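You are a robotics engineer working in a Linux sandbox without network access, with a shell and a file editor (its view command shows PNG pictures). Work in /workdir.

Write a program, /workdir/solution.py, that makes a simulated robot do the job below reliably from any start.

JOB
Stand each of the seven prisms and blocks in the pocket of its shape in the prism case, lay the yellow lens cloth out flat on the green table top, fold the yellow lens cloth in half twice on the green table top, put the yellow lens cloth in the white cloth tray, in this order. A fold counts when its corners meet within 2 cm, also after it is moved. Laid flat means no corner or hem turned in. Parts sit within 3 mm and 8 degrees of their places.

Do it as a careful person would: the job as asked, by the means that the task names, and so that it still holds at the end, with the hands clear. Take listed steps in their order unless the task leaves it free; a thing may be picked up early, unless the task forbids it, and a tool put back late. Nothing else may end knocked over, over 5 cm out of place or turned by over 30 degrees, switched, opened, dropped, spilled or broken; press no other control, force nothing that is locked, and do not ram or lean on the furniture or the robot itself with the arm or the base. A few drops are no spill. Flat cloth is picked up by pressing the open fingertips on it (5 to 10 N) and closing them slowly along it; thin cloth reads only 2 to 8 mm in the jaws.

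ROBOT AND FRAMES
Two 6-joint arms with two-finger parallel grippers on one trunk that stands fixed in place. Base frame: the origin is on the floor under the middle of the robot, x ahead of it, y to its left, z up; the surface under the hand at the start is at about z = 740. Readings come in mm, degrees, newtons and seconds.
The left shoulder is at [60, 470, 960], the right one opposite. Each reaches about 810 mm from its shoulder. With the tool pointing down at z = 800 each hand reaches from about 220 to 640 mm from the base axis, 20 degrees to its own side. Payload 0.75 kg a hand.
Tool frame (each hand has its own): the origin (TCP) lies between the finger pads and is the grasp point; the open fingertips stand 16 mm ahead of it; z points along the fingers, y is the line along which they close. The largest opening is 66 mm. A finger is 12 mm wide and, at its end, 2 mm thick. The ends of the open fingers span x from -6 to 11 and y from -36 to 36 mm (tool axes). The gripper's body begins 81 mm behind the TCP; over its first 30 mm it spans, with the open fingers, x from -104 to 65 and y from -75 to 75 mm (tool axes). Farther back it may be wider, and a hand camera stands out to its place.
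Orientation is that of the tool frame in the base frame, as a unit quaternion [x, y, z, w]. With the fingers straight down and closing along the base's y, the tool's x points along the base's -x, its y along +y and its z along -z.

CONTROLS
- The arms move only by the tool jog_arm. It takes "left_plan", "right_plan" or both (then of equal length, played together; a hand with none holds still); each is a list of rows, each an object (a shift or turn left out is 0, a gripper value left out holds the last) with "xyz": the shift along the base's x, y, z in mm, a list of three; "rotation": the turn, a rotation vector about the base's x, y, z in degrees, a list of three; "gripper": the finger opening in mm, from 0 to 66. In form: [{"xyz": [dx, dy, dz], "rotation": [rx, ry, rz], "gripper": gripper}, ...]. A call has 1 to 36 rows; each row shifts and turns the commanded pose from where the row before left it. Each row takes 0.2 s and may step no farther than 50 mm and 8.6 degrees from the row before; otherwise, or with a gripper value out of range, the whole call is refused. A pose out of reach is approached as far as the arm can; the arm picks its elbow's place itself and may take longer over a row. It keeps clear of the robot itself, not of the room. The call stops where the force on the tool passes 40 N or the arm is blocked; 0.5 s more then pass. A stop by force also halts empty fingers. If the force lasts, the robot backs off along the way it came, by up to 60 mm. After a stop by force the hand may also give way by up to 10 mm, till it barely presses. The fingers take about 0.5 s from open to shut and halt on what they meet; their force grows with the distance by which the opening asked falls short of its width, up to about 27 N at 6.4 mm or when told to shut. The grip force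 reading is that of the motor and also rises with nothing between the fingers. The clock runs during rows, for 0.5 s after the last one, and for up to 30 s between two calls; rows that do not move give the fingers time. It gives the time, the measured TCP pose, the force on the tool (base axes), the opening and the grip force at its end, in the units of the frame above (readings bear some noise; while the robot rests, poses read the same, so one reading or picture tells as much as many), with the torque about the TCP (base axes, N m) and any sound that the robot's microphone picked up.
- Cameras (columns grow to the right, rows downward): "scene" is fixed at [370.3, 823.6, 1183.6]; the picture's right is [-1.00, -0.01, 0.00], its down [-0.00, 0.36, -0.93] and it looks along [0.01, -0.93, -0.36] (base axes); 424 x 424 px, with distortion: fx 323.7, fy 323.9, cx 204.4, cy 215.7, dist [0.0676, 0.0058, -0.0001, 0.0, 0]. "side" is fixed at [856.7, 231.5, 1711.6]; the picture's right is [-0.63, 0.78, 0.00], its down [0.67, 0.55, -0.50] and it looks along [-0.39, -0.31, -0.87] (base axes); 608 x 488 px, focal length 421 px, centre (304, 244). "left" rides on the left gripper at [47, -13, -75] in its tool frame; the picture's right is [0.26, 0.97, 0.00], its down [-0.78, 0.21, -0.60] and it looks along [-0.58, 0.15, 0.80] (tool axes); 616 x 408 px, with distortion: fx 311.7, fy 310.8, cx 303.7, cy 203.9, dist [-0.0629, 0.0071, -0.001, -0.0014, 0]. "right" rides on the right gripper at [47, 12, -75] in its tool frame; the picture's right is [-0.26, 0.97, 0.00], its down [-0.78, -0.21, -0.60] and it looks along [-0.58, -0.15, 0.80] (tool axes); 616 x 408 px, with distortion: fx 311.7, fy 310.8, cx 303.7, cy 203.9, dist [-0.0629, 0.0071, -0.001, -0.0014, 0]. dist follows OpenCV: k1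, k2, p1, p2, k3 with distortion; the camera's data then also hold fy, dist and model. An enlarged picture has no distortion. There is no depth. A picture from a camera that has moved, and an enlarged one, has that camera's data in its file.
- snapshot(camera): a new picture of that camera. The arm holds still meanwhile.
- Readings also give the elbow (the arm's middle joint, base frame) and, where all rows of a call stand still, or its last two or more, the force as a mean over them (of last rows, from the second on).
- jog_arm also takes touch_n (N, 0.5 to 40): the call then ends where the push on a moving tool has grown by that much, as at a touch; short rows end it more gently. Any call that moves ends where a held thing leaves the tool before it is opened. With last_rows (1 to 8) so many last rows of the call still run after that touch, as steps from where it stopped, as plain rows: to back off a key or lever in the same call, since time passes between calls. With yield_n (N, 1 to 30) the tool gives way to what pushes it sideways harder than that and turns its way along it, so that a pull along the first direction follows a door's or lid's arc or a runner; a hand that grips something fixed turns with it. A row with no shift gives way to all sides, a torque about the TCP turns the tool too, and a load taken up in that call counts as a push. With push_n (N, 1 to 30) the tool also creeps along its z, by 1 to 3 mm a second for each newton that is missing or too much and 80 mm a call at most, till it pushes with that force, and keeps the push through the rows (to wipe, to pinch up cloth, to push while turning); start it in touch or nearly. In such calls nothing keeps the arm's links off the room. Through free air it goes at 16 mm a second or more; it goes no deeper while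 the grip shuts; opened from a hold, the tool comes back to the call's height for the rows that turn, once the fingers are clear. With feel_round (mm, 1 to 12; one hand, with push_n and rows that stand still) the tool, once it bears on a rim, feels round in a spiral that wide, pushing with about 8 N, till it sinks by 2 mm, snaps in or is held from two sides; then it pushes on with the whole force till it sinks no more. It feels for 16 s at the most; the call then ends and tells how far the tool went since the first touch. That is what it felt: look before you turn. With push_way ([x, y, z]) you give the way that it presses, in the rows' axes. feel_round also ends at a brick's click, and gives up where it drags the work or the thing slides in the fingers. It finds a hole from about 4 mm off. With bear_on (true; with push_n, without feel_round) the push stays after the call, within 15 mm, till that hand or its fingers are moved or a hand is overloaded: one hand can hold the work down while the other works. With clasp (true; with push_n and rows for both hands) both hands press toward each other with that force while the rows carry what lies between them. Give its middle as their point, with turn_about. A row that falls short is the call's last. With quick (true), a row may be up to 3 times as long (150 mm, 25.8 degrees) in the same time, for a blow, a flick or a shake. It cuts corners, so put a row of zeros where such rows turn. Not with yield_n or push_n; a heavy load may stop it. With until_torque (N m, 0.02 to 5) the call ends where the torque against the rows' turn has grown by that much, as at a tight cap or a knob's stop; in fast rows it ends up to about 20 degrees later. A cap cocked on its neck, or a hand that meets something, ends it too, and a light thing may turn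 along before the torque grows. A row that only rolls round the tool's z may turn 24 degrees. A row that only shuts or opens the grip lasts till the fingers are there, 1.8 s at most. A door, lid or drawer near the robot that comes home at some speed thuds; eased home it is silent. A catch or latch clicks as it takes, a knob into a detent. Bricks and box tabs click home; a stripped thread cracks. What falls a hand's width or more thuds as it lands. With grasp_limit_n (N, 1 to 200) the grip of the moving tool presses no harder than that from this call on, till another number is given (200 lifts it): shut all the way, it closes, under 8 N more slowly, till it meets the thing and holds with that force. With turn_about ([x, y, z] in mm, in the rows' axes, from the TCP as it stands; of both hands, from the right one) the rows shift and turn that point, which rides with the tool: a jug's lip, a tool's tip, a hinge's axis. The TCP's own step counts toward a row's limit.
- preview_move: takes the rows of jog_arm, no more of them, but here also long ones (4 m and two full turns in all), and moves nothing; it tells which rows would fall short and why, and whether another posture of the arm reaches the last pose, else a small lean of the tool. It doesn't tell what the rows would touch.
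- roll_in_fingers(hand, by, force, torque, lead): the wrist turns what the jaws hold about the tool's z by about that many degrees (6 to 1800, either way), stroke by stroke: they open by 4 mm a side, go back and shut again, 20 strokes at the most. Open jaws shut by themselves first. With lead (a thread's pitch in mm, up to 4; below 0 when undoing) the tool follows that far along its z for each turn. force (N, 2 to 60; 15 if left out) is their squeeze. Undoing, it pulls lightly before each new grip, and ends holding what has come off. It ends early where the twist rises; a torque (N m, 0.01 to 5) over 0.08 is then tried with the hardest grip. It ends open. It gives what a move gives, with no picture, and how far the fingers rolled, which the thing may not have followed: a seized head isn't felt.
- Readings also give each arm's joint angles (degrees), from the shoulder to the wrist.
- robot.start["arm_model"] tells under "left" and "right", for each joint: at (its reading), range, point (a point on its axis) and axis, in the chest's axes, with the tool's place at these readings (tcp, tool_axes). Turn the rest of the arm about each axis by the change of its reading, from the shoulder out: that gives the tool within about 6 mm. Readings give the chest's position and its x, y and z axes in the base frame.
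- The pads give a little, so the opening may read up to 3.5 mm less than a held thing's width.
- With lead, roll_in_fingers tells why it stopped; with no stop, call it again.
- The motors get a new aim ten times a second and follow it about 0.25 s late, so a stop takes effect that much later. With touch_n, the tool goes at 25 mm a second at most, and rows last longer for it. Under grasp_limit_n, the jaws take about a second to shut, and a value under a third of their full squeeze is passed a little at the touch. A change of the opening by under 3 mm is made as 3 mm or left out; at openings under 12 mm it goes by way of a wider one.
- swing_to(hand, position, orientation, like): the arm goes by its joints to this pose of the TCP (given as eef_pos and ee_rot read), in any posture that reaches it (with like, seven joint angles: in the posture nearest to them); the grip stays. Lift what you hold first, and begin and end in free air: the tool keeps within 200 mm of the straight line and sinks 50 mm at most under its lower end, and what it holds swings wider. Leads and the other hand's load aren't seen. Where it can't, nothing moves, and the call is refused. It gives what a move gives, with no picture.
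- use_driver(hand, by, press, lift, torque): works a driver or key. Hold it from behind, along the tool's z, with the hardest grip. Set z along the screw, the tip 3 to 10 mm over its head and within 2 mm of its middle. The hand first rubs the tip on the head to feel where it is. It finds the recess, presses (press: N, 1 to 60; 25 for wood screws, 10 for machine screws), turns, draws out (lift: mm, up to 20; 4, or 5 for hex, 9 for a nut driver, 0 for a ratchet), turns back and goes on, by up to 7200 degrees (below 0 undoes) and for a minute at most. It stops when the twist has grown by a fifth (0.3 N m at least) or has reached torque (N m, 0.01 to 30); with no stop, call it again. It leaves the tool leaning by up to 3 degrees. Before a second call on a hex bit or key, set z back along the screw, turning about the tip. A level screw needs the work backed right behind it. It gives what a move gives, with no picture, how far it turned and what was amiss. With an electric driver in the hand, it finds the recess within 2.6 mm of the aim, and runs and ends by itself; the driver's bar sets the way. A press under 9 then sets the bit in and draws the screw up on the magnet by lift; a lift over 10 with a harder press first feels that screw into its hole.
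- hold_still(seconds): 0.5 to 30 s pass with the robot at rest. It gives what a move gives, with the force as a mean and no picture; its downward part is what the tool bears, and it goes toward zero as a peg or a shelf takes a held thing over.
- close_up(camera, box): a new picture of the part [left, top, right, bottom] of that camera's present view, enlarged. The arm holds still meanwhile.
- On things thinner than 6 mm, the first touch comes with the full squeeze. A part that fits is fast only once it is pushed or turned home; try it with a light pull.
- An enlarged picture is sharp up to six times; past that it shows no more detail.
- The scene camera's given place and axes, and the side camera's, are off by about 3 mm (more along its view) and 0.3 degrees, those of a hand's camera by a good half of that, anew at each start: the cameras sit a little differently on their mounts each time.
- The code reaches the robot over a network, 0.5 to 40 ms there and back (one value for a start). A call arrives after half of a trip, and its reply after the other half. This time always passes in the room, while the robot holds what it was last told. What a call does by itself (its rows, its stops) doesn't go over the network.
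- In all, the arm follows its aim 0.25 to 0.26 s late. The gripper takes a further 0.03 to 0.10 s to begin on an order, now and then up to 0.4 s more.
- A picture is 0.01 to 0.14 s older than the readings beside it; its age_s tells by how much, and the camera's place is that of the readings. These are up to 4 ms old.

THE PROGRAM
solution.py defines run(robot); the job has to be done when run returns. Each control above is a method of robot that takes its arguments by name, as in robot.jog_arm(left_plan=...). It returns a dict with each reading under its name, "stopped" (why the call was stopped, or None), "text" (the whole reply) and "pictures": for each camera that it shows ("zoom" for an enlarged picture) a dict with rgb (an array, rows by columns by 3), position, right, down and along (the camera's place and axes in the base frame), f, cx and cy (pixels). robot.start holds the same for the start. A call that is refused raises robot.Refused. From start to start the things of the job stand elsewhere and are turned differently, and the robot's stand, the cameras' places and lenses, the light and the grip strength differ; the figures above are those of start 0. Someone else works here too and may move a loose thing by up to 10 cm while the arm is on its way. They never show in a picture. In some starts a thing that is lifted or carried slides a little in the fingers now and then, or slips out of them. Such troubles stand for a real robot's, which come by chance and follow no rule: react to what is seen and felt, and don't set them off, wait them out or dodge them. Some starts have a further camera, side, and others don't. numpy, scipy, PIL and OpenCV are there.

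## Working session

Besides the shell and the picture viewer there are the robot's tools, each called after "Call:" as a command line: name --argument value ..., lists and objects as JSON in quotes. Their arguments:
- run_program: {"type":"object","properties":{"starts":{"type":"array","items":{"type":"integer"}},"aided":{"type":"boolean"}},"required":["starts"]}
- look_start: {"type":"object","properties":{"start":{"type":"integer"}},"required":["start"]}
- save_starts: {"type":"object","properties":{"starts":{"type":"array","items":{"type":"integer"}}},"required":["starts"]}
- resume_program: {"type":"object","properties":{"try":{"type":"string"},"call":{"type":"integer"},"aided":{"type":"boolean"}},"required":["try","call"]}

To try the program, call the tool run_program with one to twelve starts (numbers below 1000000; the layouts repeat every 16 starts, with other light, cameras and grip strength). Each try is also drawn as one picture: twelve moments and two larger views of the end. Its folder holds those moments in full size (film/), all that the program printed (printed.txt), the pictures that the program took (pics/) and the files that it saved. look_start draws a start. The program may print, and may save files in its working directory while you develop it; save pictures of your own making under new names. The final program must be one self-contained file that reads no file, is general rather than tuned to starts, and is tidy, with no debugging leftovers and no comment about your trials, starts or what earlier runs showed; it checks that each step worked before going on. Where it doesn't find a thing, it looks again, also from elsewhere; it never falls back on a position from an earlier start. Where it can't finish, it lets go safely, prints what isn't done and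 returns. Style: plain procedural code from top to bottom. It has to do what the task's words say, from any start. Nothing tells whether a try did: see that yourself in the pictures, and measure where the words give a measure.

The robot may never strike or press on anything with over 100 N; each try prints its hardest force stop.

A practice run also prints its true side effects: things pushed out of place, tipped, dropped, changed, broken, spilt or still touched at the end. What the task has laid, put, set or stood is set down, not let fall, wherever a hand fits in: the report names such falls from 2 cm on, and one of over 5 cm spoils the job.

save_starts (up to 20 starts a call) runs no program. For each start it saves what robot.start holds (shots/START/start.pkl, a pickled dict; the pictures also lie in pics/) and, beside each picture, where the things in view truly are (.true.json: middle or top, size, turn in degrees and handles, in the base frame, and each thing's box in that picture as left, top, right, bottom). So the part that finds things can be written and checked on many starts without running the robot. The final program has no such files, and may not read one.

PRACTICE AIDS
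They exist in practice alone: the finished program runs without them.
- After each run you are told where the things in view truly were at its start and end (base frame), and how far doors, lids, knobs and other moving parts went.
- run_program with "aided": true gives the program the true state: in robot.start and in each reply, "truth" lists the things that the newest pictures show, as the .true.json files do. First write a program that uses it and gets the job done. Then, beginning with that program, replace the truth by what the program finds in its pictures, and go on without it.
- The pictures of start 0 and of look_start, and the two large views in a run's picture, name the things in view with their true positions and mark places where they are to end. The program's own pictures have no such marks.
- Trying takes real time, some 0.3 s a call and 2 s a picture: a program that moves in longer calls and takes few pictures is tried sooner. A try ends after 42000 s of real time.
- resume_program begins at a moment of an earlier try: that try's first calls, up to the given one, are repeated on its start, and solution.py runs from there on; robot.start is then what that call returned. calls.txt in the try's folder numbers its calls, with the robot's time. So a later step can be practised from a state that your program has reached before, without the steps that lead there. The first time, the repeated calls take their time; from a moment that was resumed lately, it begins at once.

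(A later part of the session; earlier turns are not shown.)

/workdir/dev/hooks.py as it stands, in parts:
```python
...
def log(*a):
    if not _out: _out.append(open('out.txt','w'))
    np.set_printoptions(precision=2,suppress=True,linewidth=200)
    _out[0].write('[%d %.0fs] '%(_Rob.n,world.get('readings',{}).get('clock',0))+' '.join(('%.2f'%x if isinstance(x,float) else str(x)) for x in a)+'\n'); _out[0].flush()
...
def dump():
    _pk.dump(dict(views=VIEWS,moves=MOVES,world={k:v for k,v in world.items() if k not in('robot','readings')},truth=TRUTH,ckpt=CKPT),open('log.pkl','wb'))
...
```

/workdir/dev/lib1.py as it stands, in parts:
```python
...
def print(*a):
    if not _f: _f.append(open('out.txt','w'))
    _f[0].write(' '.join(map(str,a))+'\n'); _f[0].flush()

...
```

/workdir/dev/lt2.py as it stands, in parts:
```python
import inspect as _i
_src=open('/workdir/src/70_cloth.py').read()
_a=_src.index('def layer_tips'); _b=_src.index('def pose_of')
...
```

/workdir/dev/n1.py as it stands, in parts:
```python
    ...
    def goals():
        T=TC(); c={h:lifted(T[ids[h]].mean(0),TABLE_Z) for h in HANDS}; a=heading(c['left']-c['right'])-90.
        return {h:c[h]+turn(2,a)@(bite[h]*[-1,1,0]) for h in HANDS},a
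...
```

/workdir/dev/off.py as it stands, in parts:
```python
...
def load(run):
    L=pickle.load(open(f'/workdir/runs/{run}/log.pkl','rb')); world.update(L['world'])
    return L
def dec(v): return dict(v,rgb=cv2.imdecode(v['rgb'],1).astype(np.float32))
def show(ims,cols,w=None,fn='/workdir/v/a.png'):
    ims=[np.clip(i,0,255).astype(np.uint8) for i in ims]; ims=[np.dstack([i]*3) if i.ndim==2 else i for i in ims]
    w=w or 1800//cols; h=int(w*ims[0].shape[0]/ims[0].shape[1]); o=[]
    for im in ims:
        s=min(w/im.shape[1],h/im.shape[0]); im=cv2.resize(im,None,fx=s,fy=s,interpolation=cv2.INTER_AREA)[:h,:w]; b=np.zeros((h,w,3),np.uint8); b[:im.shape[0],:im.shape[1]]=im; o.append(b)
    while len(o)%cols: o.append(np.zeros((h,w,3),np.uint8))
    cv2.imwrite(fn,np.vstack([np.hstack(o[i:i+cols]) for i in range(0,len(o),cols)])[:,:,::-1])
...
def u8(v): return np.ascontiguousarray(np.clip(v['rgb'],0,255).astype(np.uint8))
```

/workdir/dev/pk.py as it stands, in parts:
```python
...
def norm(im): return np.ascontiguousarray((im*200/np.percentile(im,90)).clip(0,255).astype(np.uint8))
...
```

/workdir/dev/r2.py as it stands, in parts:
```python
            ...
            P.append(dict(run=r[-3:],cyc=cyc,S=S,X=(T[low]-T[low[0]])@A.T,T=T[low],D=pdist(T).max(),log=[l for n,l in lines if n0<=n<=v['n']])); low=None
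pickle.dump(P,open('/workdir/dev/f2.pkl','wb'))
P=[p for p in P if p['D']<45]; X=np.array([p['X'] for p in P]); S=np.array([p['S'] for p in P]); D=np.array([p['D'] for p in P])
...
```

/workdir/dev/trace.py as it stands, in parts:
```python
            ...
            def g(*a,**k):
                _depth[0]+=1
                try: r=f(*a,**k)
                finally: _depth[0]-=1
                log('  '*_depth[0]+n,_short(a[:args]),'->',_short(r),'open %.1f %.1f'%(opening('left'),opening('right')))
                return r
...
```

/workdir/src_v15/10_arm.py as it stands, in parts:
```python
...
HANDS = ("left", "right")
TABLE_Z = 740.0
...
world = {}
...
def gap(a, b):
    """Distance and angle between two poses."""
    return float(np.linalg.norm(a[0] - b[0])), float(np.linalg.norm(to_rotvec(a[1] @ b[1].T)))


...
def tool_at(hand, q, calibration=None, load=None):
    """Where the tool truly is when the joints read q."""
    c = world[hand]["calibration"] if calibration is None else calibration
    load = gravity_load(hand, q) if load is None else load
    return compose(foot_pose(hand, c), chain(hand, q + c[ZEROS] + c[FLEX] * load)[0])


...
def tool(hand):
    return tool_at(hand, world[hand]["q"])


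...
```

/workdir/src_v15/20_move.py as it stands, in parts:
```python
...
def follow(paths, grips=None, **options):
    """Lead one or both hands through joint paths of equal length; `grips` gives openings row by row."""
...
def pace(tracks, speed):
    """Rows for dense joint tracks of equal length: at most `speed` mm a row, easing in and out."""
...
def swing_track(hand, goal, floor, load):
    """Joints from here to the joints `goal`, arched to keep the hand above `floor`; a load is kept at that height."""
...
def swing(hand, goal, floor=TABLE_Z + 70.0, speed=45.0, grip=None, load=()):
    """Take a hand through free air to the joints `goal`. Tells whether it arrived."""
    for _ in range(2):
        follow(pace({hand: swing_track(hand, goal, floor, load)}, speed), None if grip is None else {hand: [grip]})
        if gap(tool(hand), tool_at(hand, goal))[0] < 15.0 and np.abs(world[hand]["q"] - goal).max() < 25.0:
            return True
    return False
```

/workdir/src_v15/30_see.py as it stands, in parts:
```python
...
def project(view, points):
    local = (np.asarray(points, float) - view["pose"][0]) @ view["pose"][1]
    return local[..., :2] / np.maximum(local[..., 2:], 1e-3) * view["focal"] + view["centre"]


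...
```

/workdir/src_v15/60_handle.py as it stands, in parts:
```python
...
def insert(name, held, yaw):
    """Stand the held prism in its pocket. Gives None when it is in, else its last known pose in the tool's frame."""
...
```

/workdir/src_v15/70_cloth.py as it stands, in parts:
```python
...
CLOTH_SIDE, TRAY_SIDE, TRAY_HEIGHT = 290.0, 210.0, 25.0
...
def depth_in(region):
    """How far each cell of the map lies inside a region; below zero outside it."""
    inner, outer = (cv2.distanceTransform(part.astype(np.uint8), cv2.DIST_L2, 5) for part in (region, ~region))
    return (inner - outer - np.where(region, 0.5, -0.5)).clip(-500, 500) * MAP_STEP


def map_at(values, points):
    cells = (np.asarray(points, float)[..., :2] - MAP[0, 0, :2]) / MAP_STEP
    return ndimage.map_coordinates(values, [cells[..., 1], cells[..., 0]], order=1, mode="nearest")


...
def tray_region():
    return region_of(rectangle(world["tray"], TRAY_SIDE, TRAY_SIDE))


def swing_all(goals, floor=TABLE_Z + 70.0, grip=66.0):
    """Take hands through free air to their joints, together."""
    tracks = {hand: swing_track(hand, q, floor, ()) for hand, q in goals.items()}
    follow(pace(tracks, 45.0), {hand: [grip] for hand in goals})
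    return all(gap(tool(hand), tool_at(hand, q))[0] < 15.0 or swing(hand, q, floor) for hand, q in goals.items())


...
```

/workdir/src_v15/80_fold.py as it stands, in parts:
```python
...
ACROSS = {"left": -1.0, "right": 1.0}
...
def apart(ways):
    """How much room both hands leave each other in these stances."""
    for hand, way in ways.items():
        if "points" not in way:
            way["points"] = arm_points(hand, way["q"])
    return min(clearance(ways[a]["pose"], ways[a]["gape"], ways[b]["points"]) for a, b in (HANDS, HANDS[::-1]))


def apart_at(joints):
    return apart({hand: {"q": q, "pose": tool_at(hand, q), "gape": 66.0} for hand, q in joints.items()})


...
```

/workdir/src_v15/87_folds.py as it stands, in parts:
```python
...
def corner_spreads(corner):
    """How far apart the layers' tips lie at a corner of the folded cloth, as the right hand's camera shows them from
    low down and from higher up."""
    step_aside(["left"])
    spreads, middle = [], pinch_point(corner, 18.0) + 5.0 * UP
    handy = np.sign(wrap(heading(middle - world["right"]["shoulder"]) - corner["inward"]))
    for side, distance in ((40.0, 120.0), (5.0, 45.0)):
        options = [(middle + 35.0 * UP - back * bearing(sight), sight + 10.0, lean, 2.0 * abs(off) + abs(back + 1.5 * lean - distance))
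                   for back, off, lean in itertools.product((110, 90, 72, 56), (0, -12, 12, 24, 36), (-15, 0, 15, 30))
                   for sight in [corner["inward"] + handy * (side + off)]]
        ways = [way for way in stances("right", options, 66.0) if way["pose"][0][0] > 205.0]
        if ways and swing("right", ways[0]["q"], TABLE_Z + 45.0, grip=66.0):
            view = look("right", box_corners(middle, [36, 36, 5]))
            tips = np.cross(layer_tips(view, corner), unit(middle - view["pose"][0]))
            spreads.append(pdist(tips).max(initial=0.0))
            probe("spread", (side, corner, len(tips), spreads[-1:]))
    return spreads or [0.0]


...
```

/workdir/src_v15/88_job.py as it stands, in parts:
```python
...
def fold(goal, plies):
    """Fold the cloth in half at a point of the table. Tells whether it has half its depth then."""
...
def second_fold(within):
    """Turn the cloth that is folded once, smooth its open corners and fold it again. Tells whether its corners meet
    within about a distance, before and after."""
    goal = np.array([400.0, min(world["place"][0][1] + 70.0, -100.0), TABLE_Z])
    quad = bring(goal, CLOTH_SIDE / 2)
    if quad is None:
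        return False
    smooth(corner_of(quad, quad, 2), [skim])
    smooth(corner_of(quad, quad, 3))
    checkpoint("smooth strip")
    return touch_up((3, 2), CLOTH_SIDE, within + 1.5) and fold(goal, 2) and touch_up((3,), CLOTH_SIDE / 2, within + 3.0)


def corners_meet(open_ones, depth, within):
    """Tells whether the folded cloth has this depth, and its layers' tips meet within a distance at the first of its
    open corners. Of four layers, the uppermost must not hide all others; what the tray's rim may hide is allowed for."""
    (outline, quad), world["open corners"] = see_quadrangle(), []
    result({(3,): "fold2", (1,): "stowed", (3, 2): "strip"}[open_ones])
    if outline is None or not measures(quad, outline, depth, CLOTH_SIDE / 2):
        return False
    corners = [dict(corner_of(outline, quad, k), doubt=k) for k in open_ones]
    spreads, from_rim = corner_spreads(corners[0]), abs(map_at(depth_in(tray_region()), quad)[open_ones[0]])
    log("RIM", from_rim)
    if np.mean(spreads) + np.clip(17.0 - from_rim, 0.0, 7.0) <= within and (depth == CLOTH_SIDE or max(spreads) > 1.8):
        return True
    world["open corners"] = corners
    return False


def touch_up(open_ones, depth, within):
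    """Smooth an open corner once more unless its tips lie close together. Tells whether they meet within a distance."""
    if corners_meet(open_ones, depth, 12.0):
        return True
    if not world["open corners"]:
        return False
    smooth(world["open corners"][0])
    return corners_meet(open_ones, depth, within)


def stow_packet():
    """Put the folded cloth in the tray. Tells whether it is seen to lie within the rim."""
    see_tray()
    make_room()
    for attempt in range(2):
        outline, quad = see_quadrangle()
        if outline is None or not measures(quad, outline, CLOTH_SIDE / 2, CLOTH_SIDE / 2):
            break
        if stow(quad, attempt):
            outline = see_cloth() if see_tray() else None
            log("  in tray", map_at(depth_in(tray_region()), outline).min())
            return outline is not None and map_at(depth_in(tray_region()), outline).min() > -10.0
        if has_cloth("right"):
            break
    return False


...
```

```bash
cd /workdir && cat > dev/r5.py <<'E'
exec(open('/workdir/dev/off.py').read())
def rooms(tracks,lag):
    steps=np.arange(25+abs(lag)); timed={h:tracks[h][np.clip(steps-max(0,int(s*lag)),0,24)] for h,s in ACROSS.items()}
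    return min(apart_at({h:timed[h][k] for h in HANDS}) for k in steps[2:-2:2])
for r in sorted(sum((glob.glob('/workdir/runs/%s*'%p) for p in sys.argv[1:]),[])):
    r=r.split('/')[-1]
    L=load(r); q={h:None for h in HANDS}; M=L['moves']; i=0
    while i<len(M):
        grp=[M[i]]
        if i+1<len(M) and M[i+1][0]!=M[i][0] and len(M[i+1][2])==len(M[i][2]) and M[i+1][5] is M[i][5]: grp.append(M[i+1])
        i+=len(grp); P={m[0]:m[2] for m in grp}; n=len(grp[0][2])
        if all(h in P or q[h] is not None for h in HANDS):
            e={h:[tool_at(h,(P[h][k] if h in P else q[h]))[0] for k in (0,-1)] for h in HANDS}
            if min(np.linalg.norm(a-b) for a,b in zip(*e.values()))<330:
                A=[apart_at({h:P[h][k] if h in P else q[h] for h in HANDS}) for k in range(0,n,2)]
                if min(A)<8:
                    s=''
                    if len(P)==2:
                        for m in grp: world[m[0]]['q']=m[1][0]
                        T={h:swing_track(h,P[h][-1],TABLE_Z+65,()) for h in HANDS}; s=[round(rooms(T,l)) for l in (0,8,-8,24,-24)]
                    print(r[-3:],i,len(P),n,'min %.0f at %d'%(min(A),2*np.argmin(A)),'ends %.0f %.0f'%(A[0],A[-1]),grp[0][4],'z',[round(p[2]) for p in e[grp[0][0]]],s)
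        for m in grp: q[m[0]]=m[3]
E
(python3 dev/r5.py 118 > /tmp/a.txt & python3 dev/r5.py 119 > /tmp/b.txt; wait); cat /tmp/a.txt /tmp/b.txt | wc -l; cat /tmp/a.txt /tmp/b.txt | head -90
```

```text
346
141 278 2 15 min 0 at 8 ends 115 58 True z [1133, 803] [2, 36, 25, 51, 25]
141 345 2 13 min 0 at 2 ends 35 139 True z [819, 1133] [1, 16, 23, 35, 33]
141 554 2 14 min 0 at 8 ends 111 44 True z [1129, 803] [0, 26, 24, 46, 24]
141 621 2 14 min 7 at 4 ends 33 129 True z [820, 1133] [3, 0, 26, 25, 26]
141 681 2 20 min 5 at 4 ends 12 25 True z [763, 815] [0, 12, 6, 12, 15]
141 782 2 32 min 7 at 2 ends 21 57 True z [761, 1097] [0, 31, 0, 36, 0]
141 838 2 15 min 0 at 8 ends 111 57 True z [1130, 803] [0, 35, 24, 51, 24]
141 1010 2 14 min 5 at 4 ends 34 129 True z [818, 1133] [3, 1, 26, 26, 27]
141 1154 2 15 min 0 at 8 ends 113 57 True z [1133, 803] [0, 35, 21, 50, 21]
141 1205 2 16 min 4 at 8 ends 122 53 True z [1133, 803] [0, 33, 27, 50, 27]
141 1365 2 15 min 7 at 6 ends 60 121 True z [1135, 826] [7, 55, 51, 55, 51]
141 1391 2 15 min 0 at 8 ends 113 57 True z [1132, 803] [0, 35, 22, 50, 23]
141 1459 2 14 min 3 at 2 ends 34 129 True z [818, 1133] [4, 5, 27, 30, 28]
141 1497 2 21 min 2 at 0 ends 2 32 True z [763, 818] [0, 3, 5, 3, 9]
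142 471 2 13 min 0 at 2 ends 28 137 True z [814, 1133] [0, 29, 27, 29, 27]
142 918 2 13 min 0 at 2 ends 24 137 True z [817, 1133] [0, 25, 23, 25, 24]
142 954 1 8 min 6 at 4 ends 23 11 True z [762, 807] 
142 956 2 21 min 0 at 0 ends 0 30 True z [765, 816] [0, 0, 2, 0, 2]
142 1210 2 13 min 0 at 2 ends 26 137 True z [816, 1133] [0, 27, 24, 27, 26]
143 714 2 24 min 2 at 14 ends 171 64 True z [1125, 827] [1, 50, 47, 50, 47]
143 722 2 30 min 6 at 6 ends 32 134 True z [759, 1097] [0, 0, 32, 0, 32]
143 990 2 13 min 1 at 4 ends 43 133 True z [815, 1132] [0, 11, 27, 29, 29]
143 1462 2 13 min 0 at 4 ends 41 133 True z [816, 1132] [1, 14, 27, 28, 27]
143 1509 2 20 min 0 at 12 ends 3 17 True z [766, 818] [0, 0, 3, 0, 12]
144 470 2 12 min 5 at 4 ends 32 116 True z [814, 1129] [6, 12, 15, 12, 28]
144 507 2 21 min 2 at 14 ends 5 19 True z [765, 818] [0, 0, 3, 0, 9]
144 832 2 13 min 0 at 2 ends 35 130 True z [808, 1129] [0, 14, 26, 28, 33]
144 879 2 21 min 0 at 14 ends 6 16 True z [765, 818] [0, 0, 5, 0, 10]
144 1198 2 13 min 5 at 4 ends 29 130 True z [817, 1129] [8, 11, 12, 11, 29]
144 1234 2 21 min 1 at 14 ends 9 16 True z [765, 818] [0, 0, 4, 0, 13]
144 1593 2 12 min 4 at 4 ends 35 116 True z [814, 1129] [6, 15, 16, 16, 29]
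144 1632 2 21 min 5 at 0 ends 5 25 True z [765, 817] [0, 2, 6, 2, 14]
146 505 2 13 min 0 at 2 ends 36 140 True z [808, 1135] [0, 19, 31, 28, 33]
146 553 2 20 min 2 at 12 ends 4 15 True z [766, 817] [0, 0, 2, 0, 11]
146 824 2 13 min 0 at 2 ends 26 140 True z [817, 1135] [0, 26, 25, 26, 25]
146 1031 2 13 min 0 at 2 ends 27 140 True z [814, 1135] [0, 27, 26, 27, 26]
146 1068 2 21 min 0 at 4 ends 6 14 True z [766, 816] [0, 0, 5, 0, 10]
146 1281 2 13 min 0 at 2 ends 27 140 True z [815, 1135] [0, 27, 25, 27, 25]
146 1602 2 13 min 0 at 2 ends 26 140 True z [821, 1135] [0, 27, 22, 27, 22]
146 1640 2 21 min 0 at 14 ends 3 16 True z [766, 818] [0, 0, 1, 0, 8]
147 274 2 17 min 0 at 8 ends 56 58 True z [1130, 803] [0, 24, 19, 27, 37]
147 316 2 11 min 0 at 4 ends 32 65 True z [817, 1138] [0, 30, 28, 30, 28]
147 354 2 14 min 5 at 2 ends 44 122 True z [822, 1131] [1, 21, 21, 46, 38]
147 401 1 8 min 5 at 4 ends 20 9 True z [762, 806] 
147 403 2 21 min 0 at 0 ends 0 28 True z [766, 816] [0, 1, 3, 1, 3]
147 556 2 17 min 0 at 10 ends 60 55 True z [1129, 803] [0, 28, 17, 31, 40]
147 599 2 11 min 0 at 4 ends 29 65 True z [819, 1138] [0, 30, 23, 30, 23]
147 654 2 11 min 0 at 4 ends 34 65 True z [821, 1138] [0, 34, 28, 34, 28]
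147 656 2 11 min 2 at 6 ends 56 42 True z [1126, 803] [1, 31, 35, 31, 35]
147 676 2 11 min 0 at 4 ends 32 65 True z [819, 1138] [0, 33, 27, 33, 27]
147 716 2 15 min 0 at 2 ends 35 132 True z [823, 1131] [3, 7, 25, 35, 30]
147 764 1 8 min 6 at 4 ends 22 11 True z [762, 806] 
147 766 2 21 min 2 at 0 ends 2 30 True z [766, 817] [0, 2, 3, 2, 5]
147 874 2 14 min 2 at 4 ends 51 125 True z [1129, 827] [0, 35, 53, 35, 53]
147 962 2 17 min 0 at 10 ends 120 57 True z [1128, 803] [1, 36, 29, 49, 29]
147 1011 2 15 min 0 at 2 ends 41 132 True z [819, 1131] [3, 7, 31, 40, 37]
147 1221 2 19 min 0 at 6 ends 48 112 True z [1131, 827] [0, 40, 35, 49, 38]
147 1296 2 18 min 0 at 4 ends 55 87 True z [1129, 827] [0, 23, 48, 41, 52]
147 1307 2 18 min 0 at 6 ends 22 51 True z [818, 1138] [0, 16, 1, 25, 1]
147 1342 2 14 min 0 at 4 ends 51 81 True z [1125, 827] [0, 39, 52, 44, 52]
147 1384 2 19 min 0 at 6 ends 57 87 True z [1130, 827] [0, 26, 46, 26, 46]
147 1395 2 19 min 0 at 4 ends 27 65 True z [819, 1138] [0, 29, 0, 29, 0]
147 1475 2 19 min 0 at 4 ends 52 77 True z [1129, 827] [0, 22, 28, 36, 40]
147 1547 2 11 min 3 at 6 ends 52 60 True z [1121, 827] [3, 66, 0, 66, 4]
147 1579 2 19 min 0 at 4 ends 50 58 True z [1127, 827] [0, 17, 22, 17, 29]
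147 1588 2 7 min 1 at 0 ends 1 11 True z [766, 811] [0, 0, 0, 0, 0]
147 1590 2 19 min 0 at 4 ends 11 65 True z [814, 1138] [0, 12, 0, 19, 0]
148 384 2 12 min 7 at 2 ends 27 123 True z [823, 1130] [3, 19, 11, 19, 25]
148 419 1 8 min 5 at 4 ends 21 10 True z [763, 808] 
148 421 2 21 min 0 at 0 ends 0 29 True z [766, 817] [0, 0, 4, 0, 8]
148 671 2 13 min 0 at 2 ends 29 139 True z [818, 1130] [0, 26, 28, 30, 28]
148 739 2 20 min 2 at 4 ends 4 25 True z [766, 814] [0, 5, 0, 5, 0]
148 816 2 32 min 1 at 8 ends 37 49 True z [765, 1097] [0, 0, 50, 1, 50]
148 1399 2 13 min 0 at 2 ends 31 139 True z [817, 1130] [0, 26, 30, 31, 30]
148 1448 2 21 min 4 at 0 ends 4 33 True z [767, 818] [0, 3, 10, 3, 11]
149 267 2 11 min 7 at 6 ends 58 37 True z [1124, 804] [6, 18, 39, 18, 39]
149 277 2 8 min 4 at 2 ends 31 28 True z [804, 803] [2, 0, 0, 0, 3]
149 353 2 17 min 0 at 8 ends 64 53 True z [1128, 803] [0, 29, 12, 45, 14]
149 412 2 15 min 7 at 2 ends 34 137 True z [818, 1130] [4, 0, 30, 26, 30]
149 459 2 7 min 0 at 0 ends 0 15 True z [765, 809] [0, 0, 0, 5, 0]
149 496 1 8 min 0 at 2 ends 8 0 True z [762, 807] 
149 498 2 20 min 0 at 0 ends 0 22 True z [765, 813] [0, 0, 0, 0, 0]
149 569 2 19 min 0 at 4 ends 55 70 True z [1128, 827] [0, 52, 5, 52, 26]
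149 732 2 15 min 4 at 2 ends 33 137 True z [822, 1130] [5, 0, 27, 31, 29]
149 781 2 21 min 7 at 0 ends 7 29 True z [766, 818] [0, 7, 7, 7, 12]
149 882 2 16 min 0 at 8 ends 61 55 True z [1128, 803] [0, 23, 27, 43, 28]
149 930 2 11 min 0 at 4 ends 38 69 True z [819, 1137] [0, 40, 33, 40, 33]
149 989 2 11 min 3 at 4 ends 43 69 True z [820, 1137] [2, 46, 37, 46, 37]
149 1059 2 17 min 0 at 8 ends 64 58 True z [1127, 803] [0, 28, 22, 47, 24]
149 1124 2 14 min 1 at 2 ends 39 127 True z [819, 1130] [4, 13, 30, 38, 35]
```

```bash
cd /workdir && python3 - <<'E'
import sys; sys.path.insert(0,'dev'); from ed import F
f=F('src/70_cloth.py')
f.set('swing_all','''def staggered(tracks):
    """Both hands' tracks, with one held back for as long as it takes to keep the hands apart."""
    options, count = [], len(tracks["left"])
    for lag in (0, 8, -8, 24, -24):
        steps = np.arange(count + abs(lag))
        timed = {hand: tracks[hand][(steps - max(0, side * lag)).clip(0, count - 1)] for hand, side in zip(HANDS, (-1, 1))}
        rooms = np.array([apart_at({hand: timed[hand][k] for hand in HANDS}) for k in steps[2:-2:2]])
        options.append((np.sum((20.0 - rooms).clip(0) ** 2), timed))
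        if rooms.min() > 20.0:
            break
    return min(options, key=lambda option: option[0])[1]


def swing_all(goals, floor=TABLE_Z + 70.0, grip=66.0):
    """Take hands through free air to their joints, together."""
    tracks = {hand: swing_track(hand, q, floor, ()) for hand, q in goals.items()}
    follow(pace(staggered(tracks) if len(tracks) == 2 else tracks, 45.0), {hand: [grip] for hand in goals})
    return all(gap(tool(hand), tool_at(hand, q))[0] < 15.0 or swing(hand, q, floor) for hand, q in goals.items())
''')
s=open('src/88_job.py').read()
a=s.index('def touch_up'); b=s.index('def stow_packet'); s=s[:a]+s[b:]
s=s.replace('touch_up((3, 2), CLOTH_SIDE, within + 1.5) and fold(goal, 2) and touch_up((3,), CLOTH_SIDE / 2, within + 3.0)','corners_meet((3, 2), CLOTH_SIDE, within + 1.0) and fold(goal, 2) and corners_meet((3,), CLOTH_SIDE / 2, within + 1.0)')
s=s.replace('''    spreads, from_rim = corner_spreads(corners[0]), abs(map_at(depth_in(tray_region()), quad)[open_ones[0]])
    log("RIM", from_rim)
    if np.mean(spreads) + np.clip(17.0 - from_rim, 0.0, 7.0) <= within and (depth == CLOTH_SIDE or max(spreads) > 1.8):
''','''    shown = [spread for spread in corner_spreads(corners[0]) if spread > 1.8] or [0.0 if depth == CLOTH_SIDE else np.inf]
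    from_rim = abs(map_at(depth_in(tray_region()), quad)[open_ones[0]])
    log("RIM", from_rim)
    if np.mean(shown) + np.clip(17.0 - from_rim, 0.0, 7.0) <= within:
''')
open('src/88_job.py','w').write(s)
F('src/87_folds.py').rep('return spreads or [0.0]','return spreads')
E
grep -n "def swing_all" -A8 src/70_cloth.py; sed -n 1,95p src/10_arm.py
```

```text
73:def swing_all(goals, floor=TABLE_Z + 70.0, grip=66.0):
74-    """Take hands through free air to their joints, together."""
75-    tracks = {hand: swing_track(hand, q, floor, ()) for hand, q in goals.items()}
76-    follow(pace(staggered(tracks) if len(tracks) == 2 else tracks, 45.0), {hand: [grip] for hand in goals})
77-    return all(gap(tool(hand), tool_at(hand, q))[0] < 15.0 or swing(hand, q, floor) for hand, q in goals.items())
78-
79-
80-def rest(hand):
81-    return posture_for(hand, (world[hand]["shoulder"] + [280.0, 0.0, 60.0], pointing(0.0, 15.0)))
"""Stand seven prisms in their case, then spread a lens cloth, fold it twice and put it in its tray.

All lengths are in mm and all angles in degrees. A pose is a pair (position, rotation matrix).
"""
import itertools

import cv2
import numpy as np
from scipy import ndimage
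from scipy.signal import find_peaks
from scipy.spatial import cKDTree
from scipy.spatial.distance import pdist
from scipy.spatial.transform import Rotation

HANDS = ("left", "right")
TABLE_Z = 740.0
UP = np.array([0.0, 0.0, 1.0])

# What the program knows at the moment: the robot, its last readings, and a record for each arm.
world = {}


# ---------------------------------------------------------------- geometry

def unit(v):
    v = np.asarray(v, float)
    return v / (np.linalg.norm(v, axis=-1, keepdims=True) + 1e-12)


def turn(axis, angle):
    """Rotation matrix about the base axis 0, 1 or 2."""
    c, s = np.cos(np.radians(angle)), np.sin(np.radians(angle))
    i, j = (axis + 1) % 3, (axis + 2) % 3
    R = np.eye(3)
    R[i, i] = R[j, j] = c
    R[j, i], R[i, j] = s, -s
    return R


def to_matrix(rotvec):
    return cv2.Rodrigues(np.radians(np.asarray(rotvec, float)))[0]


def to_rotvec(R):
    return Rotation.from_matrix(R).as_rotvec(degrees=True)


def heading(v):
    return float(np.degrees(np.arctan2(v[1], v[0])))


def bearing(angle):
    return np.array([np.cos(np.radians(angle)), np.sin(np.radians(angle)), 0.0])


def wrap(angle, period=360.0):
    return (angle + period / 2) % period - period / 2


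def lifted(xy, z):
    return np.array([xy[0], xy[1], z], float)


def pointing(yaw, lean=0.0):
    """Fingers down, leaning by `lean` toward the heading `yaw`, and closing across that heading."""
    return turn(2, yaw) @ turn(1, 180.0 - lean)


def compose(a, b):
    return a[0] + a[1] @ b[0], a[1] @ b[1]


def inverse(a):
    return -a[1].T @ a[0], a[1].T


def apply(pose, points):
    return np.asarray(points, float) @ pose[1].T + pose[0]


def blend(a, b, t):
    return a[0] + t * (b[0] - a[0]), to_matrix(t * to_rotvec(b[1] @ a[1].T)) @ a[1]


def gap(a, b):
    """Distance and angle between two poses."""
    return float(np.linalg.norm(a[0] - b[0])), float(np.linalg.norm(to_rotvec(a[1] @ b[1].T)))


# ---------------------------------------------------------------- the arms' kinematics

UPPER_ARM, ELBOW_SET, FOREARM, HAND_LENGTH = 305.9, 11.22, 299.9, 199.8
JOINTS = [0, 1, 3, 4, 5, 6]
JOINT_LOW = np.array([-175.0, -104.0, 25.0, -175.0, -105.0, -175.0])
JOINT_HIGH = np.array([175.0, 70.0, 178.0, 175.0, 126.0, 175.0])
```

```bash
cd /workdir && cat > dev/r6.py <<'E'
exec(open('/workdir/dev/off.py').read())
import re
P=[p for p in pickle.load(open('/workdir/dev/f2.pkl','rb')) if p['D']<45]
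for p in P: X=p['X']; p['L']=((X[2]+X[3]-X[0]-X[1])/2)[:2]
from collections import defaultdict
G=defaultdict(list)
for p in P: G[p['run']].append(p['L'])
pr=np.array([(a,b) for g in G.values() for a,b in itertools.permutations(g,2)])
print('within-run corr',[np.corrcoef(pr[:,0,k],pr[:,1,k])[0,1].round(2) for k in (0,1)],len(pr)//2)
rows=[]
for p in P:
    t='\n'.join(p['log']); S=p['S']
    try:
        m=re.findall(r"'r': \(\[(\S+), (\S+)\], \[(\S+), (\S+)\], (\S+), (\S+),",t)[-1]; q=np.array(m[:2],float); c=np.array(m[2:4],float); yaw,lean=map(float,m[4:])
        m=re.findall(r"PINCH r 2 (\d+) off (\S+) .*open (\S+) touch \[ *(\S+) +(\S+)\] pin \[ *(\S+) +(\S+)\]",t)[-1]; dep,off,op,tx,ty,px,py=map(float,m)
        m=re.findall(r"PINCH l 2 (\d+) off (\S+) .*open (\S+) touch \[ *(\S+) +(\S+)\] pin \[ *(\S+) +(\S+)\]",t)[-1]; ldep,loff,lop,ltx,lty,lpx,lpy=map(float,m)
        m=re.findall(r"aim right \[ *(\S+) +(\S+)\] (\w+)",t)[-1]; ax,ay=map(float,m[:2]); plain=m[2]=='True'
        m=re.findall(r"aim left \[ *(\S+) +(\S+)\] (\w+)",t)[-1]; lax,lay=map(float,m[:2]); lplain=m[2]=='True'
        sd=np.array(re.findall(r"MEASURES \[(.*)\]",t)[-1].replace('.',' ').split(),float)
    except Exception as e: continue
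    f=dict(cx=(c-S[2:,:2].mean(0))[0],cy=(c-S[2:,:2].mean(0))[1],qx=(c-q)[0],qy=(c-q)[1],yaw=yaw,lean=lean,dep=dep,off=off,op=op,tx=tx-dep,ty=ty,sx=px-tx,sy=py-ty,loff=loff,lop=lop,lsx=lpx-ltx,ax=ax,ay=ay,plain=plain,lax=lax,lay=lay,lplain=lplain,
      mx=(S[3]-S[2])[0],my=(S[3]-S[2])[1],z2=S[2,2],z3=S[3,2],bx=(S[1]-S[0])[0],by=(S[1]-S[0])[1],z1=S[1,2],length=np.linalg.norm((S[0]+S[1]-S[2]-S[3])[:2])/2,
      dragx=(p['T'][:2]-S[:2]).mean(0)[0],dragy=(p['T'][:2]-S[:2]).mean(0)[1],s0=sd[0],s1=sd[1],s2=sd[2],s3=sd[3])
    rows.append((f,p['L'],p['D'],p))
pickle.dump(rows,open('/workdir/dev/f2r.pkl','wb'))
from scipy.stats import spearmanr
L=np.array([r[1] for r in rows]); D=np.array([r[2] for r in rows]); print(len(rows),L.std(0))
for k in rows[0][0]:
    x=np.array([r[0][k] for r in rows],float); print('%-7s mean %6.1f sd %5.1f  Lx %+.2f Ly %+.2f D %+.2f'%(k,x.mean(),x.std(),*[spearmanr(x,y)[0] for y in (L[:,0],L[:,1],D)]))
E
python3 dev/r6.py 2>&1 | grep -v Warn
```

```text
  x=np.array([r[0][k] for r in rows],float); print('%-7s mean %6.1f sd %5.1f  Lx %+.2f Ly %+.2f D %+.2f'%(k,x.mean(),x.std(),*[spearmanr(x,y)[0] for y in (L[:,0],L[:,1],D)]))
within-run corr [np.float64(-0.01), np.float64(0.06)] 80
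99 [7.67 6.05]
cx      mean   -2.7 sd   4.8  Lx +0.06 Ly -0.07 D +0.05
cy      mean    0.1 sd   3.9  Lx -0.14 Ly +0.30 D -0.19
qx      mean    3.3 sd   3.1  Lx +0.18 Ly -0.15 D +0.08
qy      mean    4.8 sd   2.8  Lx +0.03 Ly +0.01 D -0.02
yaw     mean  137.5 sd   3.4  Lx -0.20 Ly +0.13 D -0.07
lean    mean   20.3 sd  10.2  Lx +0.23 Ly -0.29 D +0.00
dep     mean   13.4 sd   1.0  Lx +0.00 Ly -0.13 D +0.18
off     mean    0.8 sd   3.3  Lx -0.17 Ly +0.02 D -0.11
op      mean    2.2 sd   0.7  Lx +0.03 Ly -0.02 D +0.18
tx      mean   21.7 sd   1.6  Lx +0.21 Ly -0.35 D +0.18
ty      mean    3.0 sd   1.5  Lx +0.10 Ly -0.14 D -0.08
sx      mean    2.5 sd   4.3  Lx +0.05 Ly +0.08 D +0.12
sy      mean   -0.0 sd   1.4  Lx -0.03 Ly +0.12 D +0.03
loff    mean    1.1 sd   3.8  Lx +0.06 Ly -0.20 D +0.09
lop     mean    2.8 sd   1.9  Lx -0.05 Ly -0.15 D +0.11
lsx     mean    3.9 sd   2.5  Lx -0.00 Ly -0.06 D +0.19
ax      mean   -1.5 sd   3.9  Lx -0.20 Ly +0.03 D -0.04
ay      mean   -1.5 sd   3.2  Lx +0.03 Ly -0.15 D -0.17
plain   mean    1.0 sd   0.0  Lx +nan Ly +nan D +nan
lax     mean   -1.7 sd   5.9  Lx +0.22 Ly -0.13 D +0.34
lay     mean    0.3 sd   4.5  Lx -0.04 Ly +0.03 D -0.25
lplain  mean    1.0 sd   0.1  Lx -0.05 Ly +0.05 D +0.01
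mx      mean   -5.0 sd   6.9  Lx -0.06 Ly +0.03 D -0.02
my      mean   -0.7 sd   8.3  Lx +0.08 Ly +0.04 D +0.07
z2      mean  749.5 sd   5.5  Lx +0.04 Ly +0.15 D -0.14
z3      mean  744.2 sd   3.5  Lx -0.00 Ly +0.28 D -0.31
bx      mean    2.6 sd   4.6  Lx +0.09 Ly -0.06 D +0.09
by      mean    2.3 sd   5.3  Lx +0.07 Ly +0.10 D +0.02
z1      mean  747.0 sd   4.1  Lx -0.09 Ly +0.05 D -0.04
length  mean  284.1 sd   4.2  Lx +0.06 Ly -0.06 D -0.07
dragx   mean   22.9 sd   9.5  Lx -0.44 Ly +0.33 D -0.07
dragy   mean    6.4 sd   8.9  Lx -0.16 Ly +0.17 D -0.12
s0      mean  140.6 sd   5.7  Lx -0.07 Ly -0.01 D -0.09
s1      mean  147.8 sd   2.9  Lx +0.23 Ly -0.36 D -0.01
s2      mean  147.6 sd   4.8  Lx +0.12 Ly -0.11 D +0.39
s3      mean  150.0 sd   5.0  Lx -0.34 Ly +0.77 D +0.08
```

```bash
cd /workdir && cat > dev/r7.py <<'E'
exec(open('/workdir/dev/off.py').read())
import re
P=[]
for r in sorted(sum((glob.glob('/workdir/runs/%s*'%p) for p in sys.argv[1:]),[])):
    L=pickle.load(open(r+'/log.pkl','rb')); low=None; txt=open(r+'/out.txt').read().split('\n'); V=L['views']
    lines=[(int(l[1:].split()[0]),l.split('] ',1)[1]) for l in txt if re.match(r'\[\d+ \d+s\]',l)]
    TT=lambda v:np.array(v['truth']['yellow lens cloth']['own_corners'])[low]
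    at=lambda n:[v for v in V if v['n']<=n][-1]
    for v in V:
        tag=v.get('result')
        if not tag: continue
        T=np.array(v['truth']['yellow lens cloth']['own_corners'])
        if tag=='brought' and pdist(T).min()>200:
            o=np.argsort(-T[:,0]); f=sorted(o[:2],key=lambda k:-T[k,1]); n=sorted(o[2:],key=lambda k:-T[k,1]); low=[f[0],n[0],n[1],f[1]]
        elif low and tag=='brought': b=v
        elif low and tag=='fold2':
            ls=[(n,l) for n,l in lines if b['n']<=n<=v['n']]; g=lambda s:at([n for n,l in ls if s in l][-1])
            try: vs=dict(brought=b,hover=g('inspect'),under=g('lying'),aim=g('aim right'),sweep=g('before sweep'),tread=g('before tread'),end=v)
            except IndexError: continue
            P.append(dict(run=r.split('/')[-1],T={k:TT(x) for k,x in vs.items()},V={k:dict(x,truth=x['truth']['yellow lens cloth']) for k,x in vs.items()},log=[l for n,l in ls])); low=None
pickle.dump(P,open('/workdir/dev/f2v.pkl','wb'))
P=[p for p in P if pdist(p['T']['end']).max()<45]; print(len(P))
rs=lambda a:'%s ±%s'%(np.median(a,0).round(1),(1.48*np.median(abs(a-np.median(a,0)),0)).round(1))
K=list(P[0]['T'])
for a,b in zip(K,K[1:]): print(a,b,'bottom moves',rs(np.array([(p['T'][b]-p['T'][a])[:2].mean(0) for p in P])))
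for k in K[-3:]:
    X=np.array([p['T'][k] for p in P]); B=X[:,:2].mean(1); print(k,'1-0',rs(X[:,1]-X[:,0]),'inner',rs(X[:,2]-B),'outer',rs(X[:,3]-B))
E
python3 dev/r7.py 115 116 117 118 119
```

```text
99
brought hover bottom moves [0. 0. 0.] ±[0. 0. 0.]
hover under bottom moves [-3.  0.  0.] ±[3.  1.5 0. ]
under aim bottom moves [1.5 0.  0. ] ±[2.2 0.7 0. ]
aim sweep bottom moves [ 9.  9. -1.] ±[4.4 6.7 1.5]
sweep tread bottom moves [-0.5  2.5 -1. ] ±[3.  3.  1.5]
tread end bottom moves [13.  -6.5 -0.5] ±[3.  3.  0.7]
sweep 1-0 [4. 3. 2.] ±[4.4 3.  3. ] inner [-1.   2.5  5. ] ±[8.9 9.6 6.7] outer [-11.   10.5  10. ] ±[10.4 11.1  6.7]
tread 1-0 [4. 3. 1.] ±[4.4 4.4 1.5] inner [ 1.  -1.5  3. ] ±[6.7 8.1 5.2] outer [-3.   1.5  9. ] ±[7.4 8.1 6.7]
end 1-0 [4. 3. 1.] ±[4.4 4.4 1.5] inner [ 1.5 -2.   2.5] ±[6.7 7.4 4.4] outer [-0.5 -1.5  9. ] ±[6.7 6.7 5.2]
```

```bash
cd /workdir && cat > dev/r8.py <<'E'
exec(open('/workdir/dev/off.py').read())
import re
from scipy.stats import spearmanr
P=[p for p in pickle.load(open('/workdir/dev/f2v.pkl','rb')) if pdist(p['T']['end']).max()<45]
L=np.array([p['T']['end'][2:].mean(0)-p['T']['end'][:2].mean(0) for p in P])[:,:2]; K=list(P[0]['T'])
for a,b in zip(K[1:],K[2:]):
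    M=np.array([(p['T'][b]-p['T'][a])[:2].mean(0) for p in P]); print(a,b,[[round(spearmanr(M[:,i],L[:,j])[0],2) for j in (0,1)] for i in (0,1)])
print(np.cov(L.T))
ims=[]
o=np.argsort(L[:,0]-L[:,1])
for k in list(o[:4])+list(o[48:50])+list(o[-4:]):
    p=P[k]
    for key in ('hover','under','aim','sweep','tread'):
        v=dec(p['V'][key]); im=u8(v)
        for q,col in zip(project(v,p['T'][key]),((0,0,255),(0,255,255),(255,0,255),(255,0,0))): cv2.circle(im,(int(q[0]),int(q[1])),3,col,-1)
        cv2.putText(im,'%s %s %s'%(p['run'][-3:],key,L[k].round()),(5,30),0,0.9,(255,0,0),2); ims.append(im)
show(ims,5,340)
E
python3 dev/r8.py
```

```text
hover under [[np.float64(0.15), np.float64(0.13)], [np.float64(0.07), np.float64(-0.03)]]
under aim [[np.float64(-0.33), np.float64(-0.17)], [np.float64(-0.34), np.float64(-0.21)]]
aim sweep [[np.float64(-0.4), np.float64(-0.31)], [np.float64(-0.11), np.float64(-0.13)]]
sweep tread [[np.float64(-0.06), np.float64(-0.1)], [np.float64(-0.11), np.float64(-0.15)]]
tread end [[np.float64(-0.13), np.float64(-0.21)], [np.float64(-0.01), np.float64(-0.1)]]
[[55.52 21.7 ]
 [21.7  40.08]]
```

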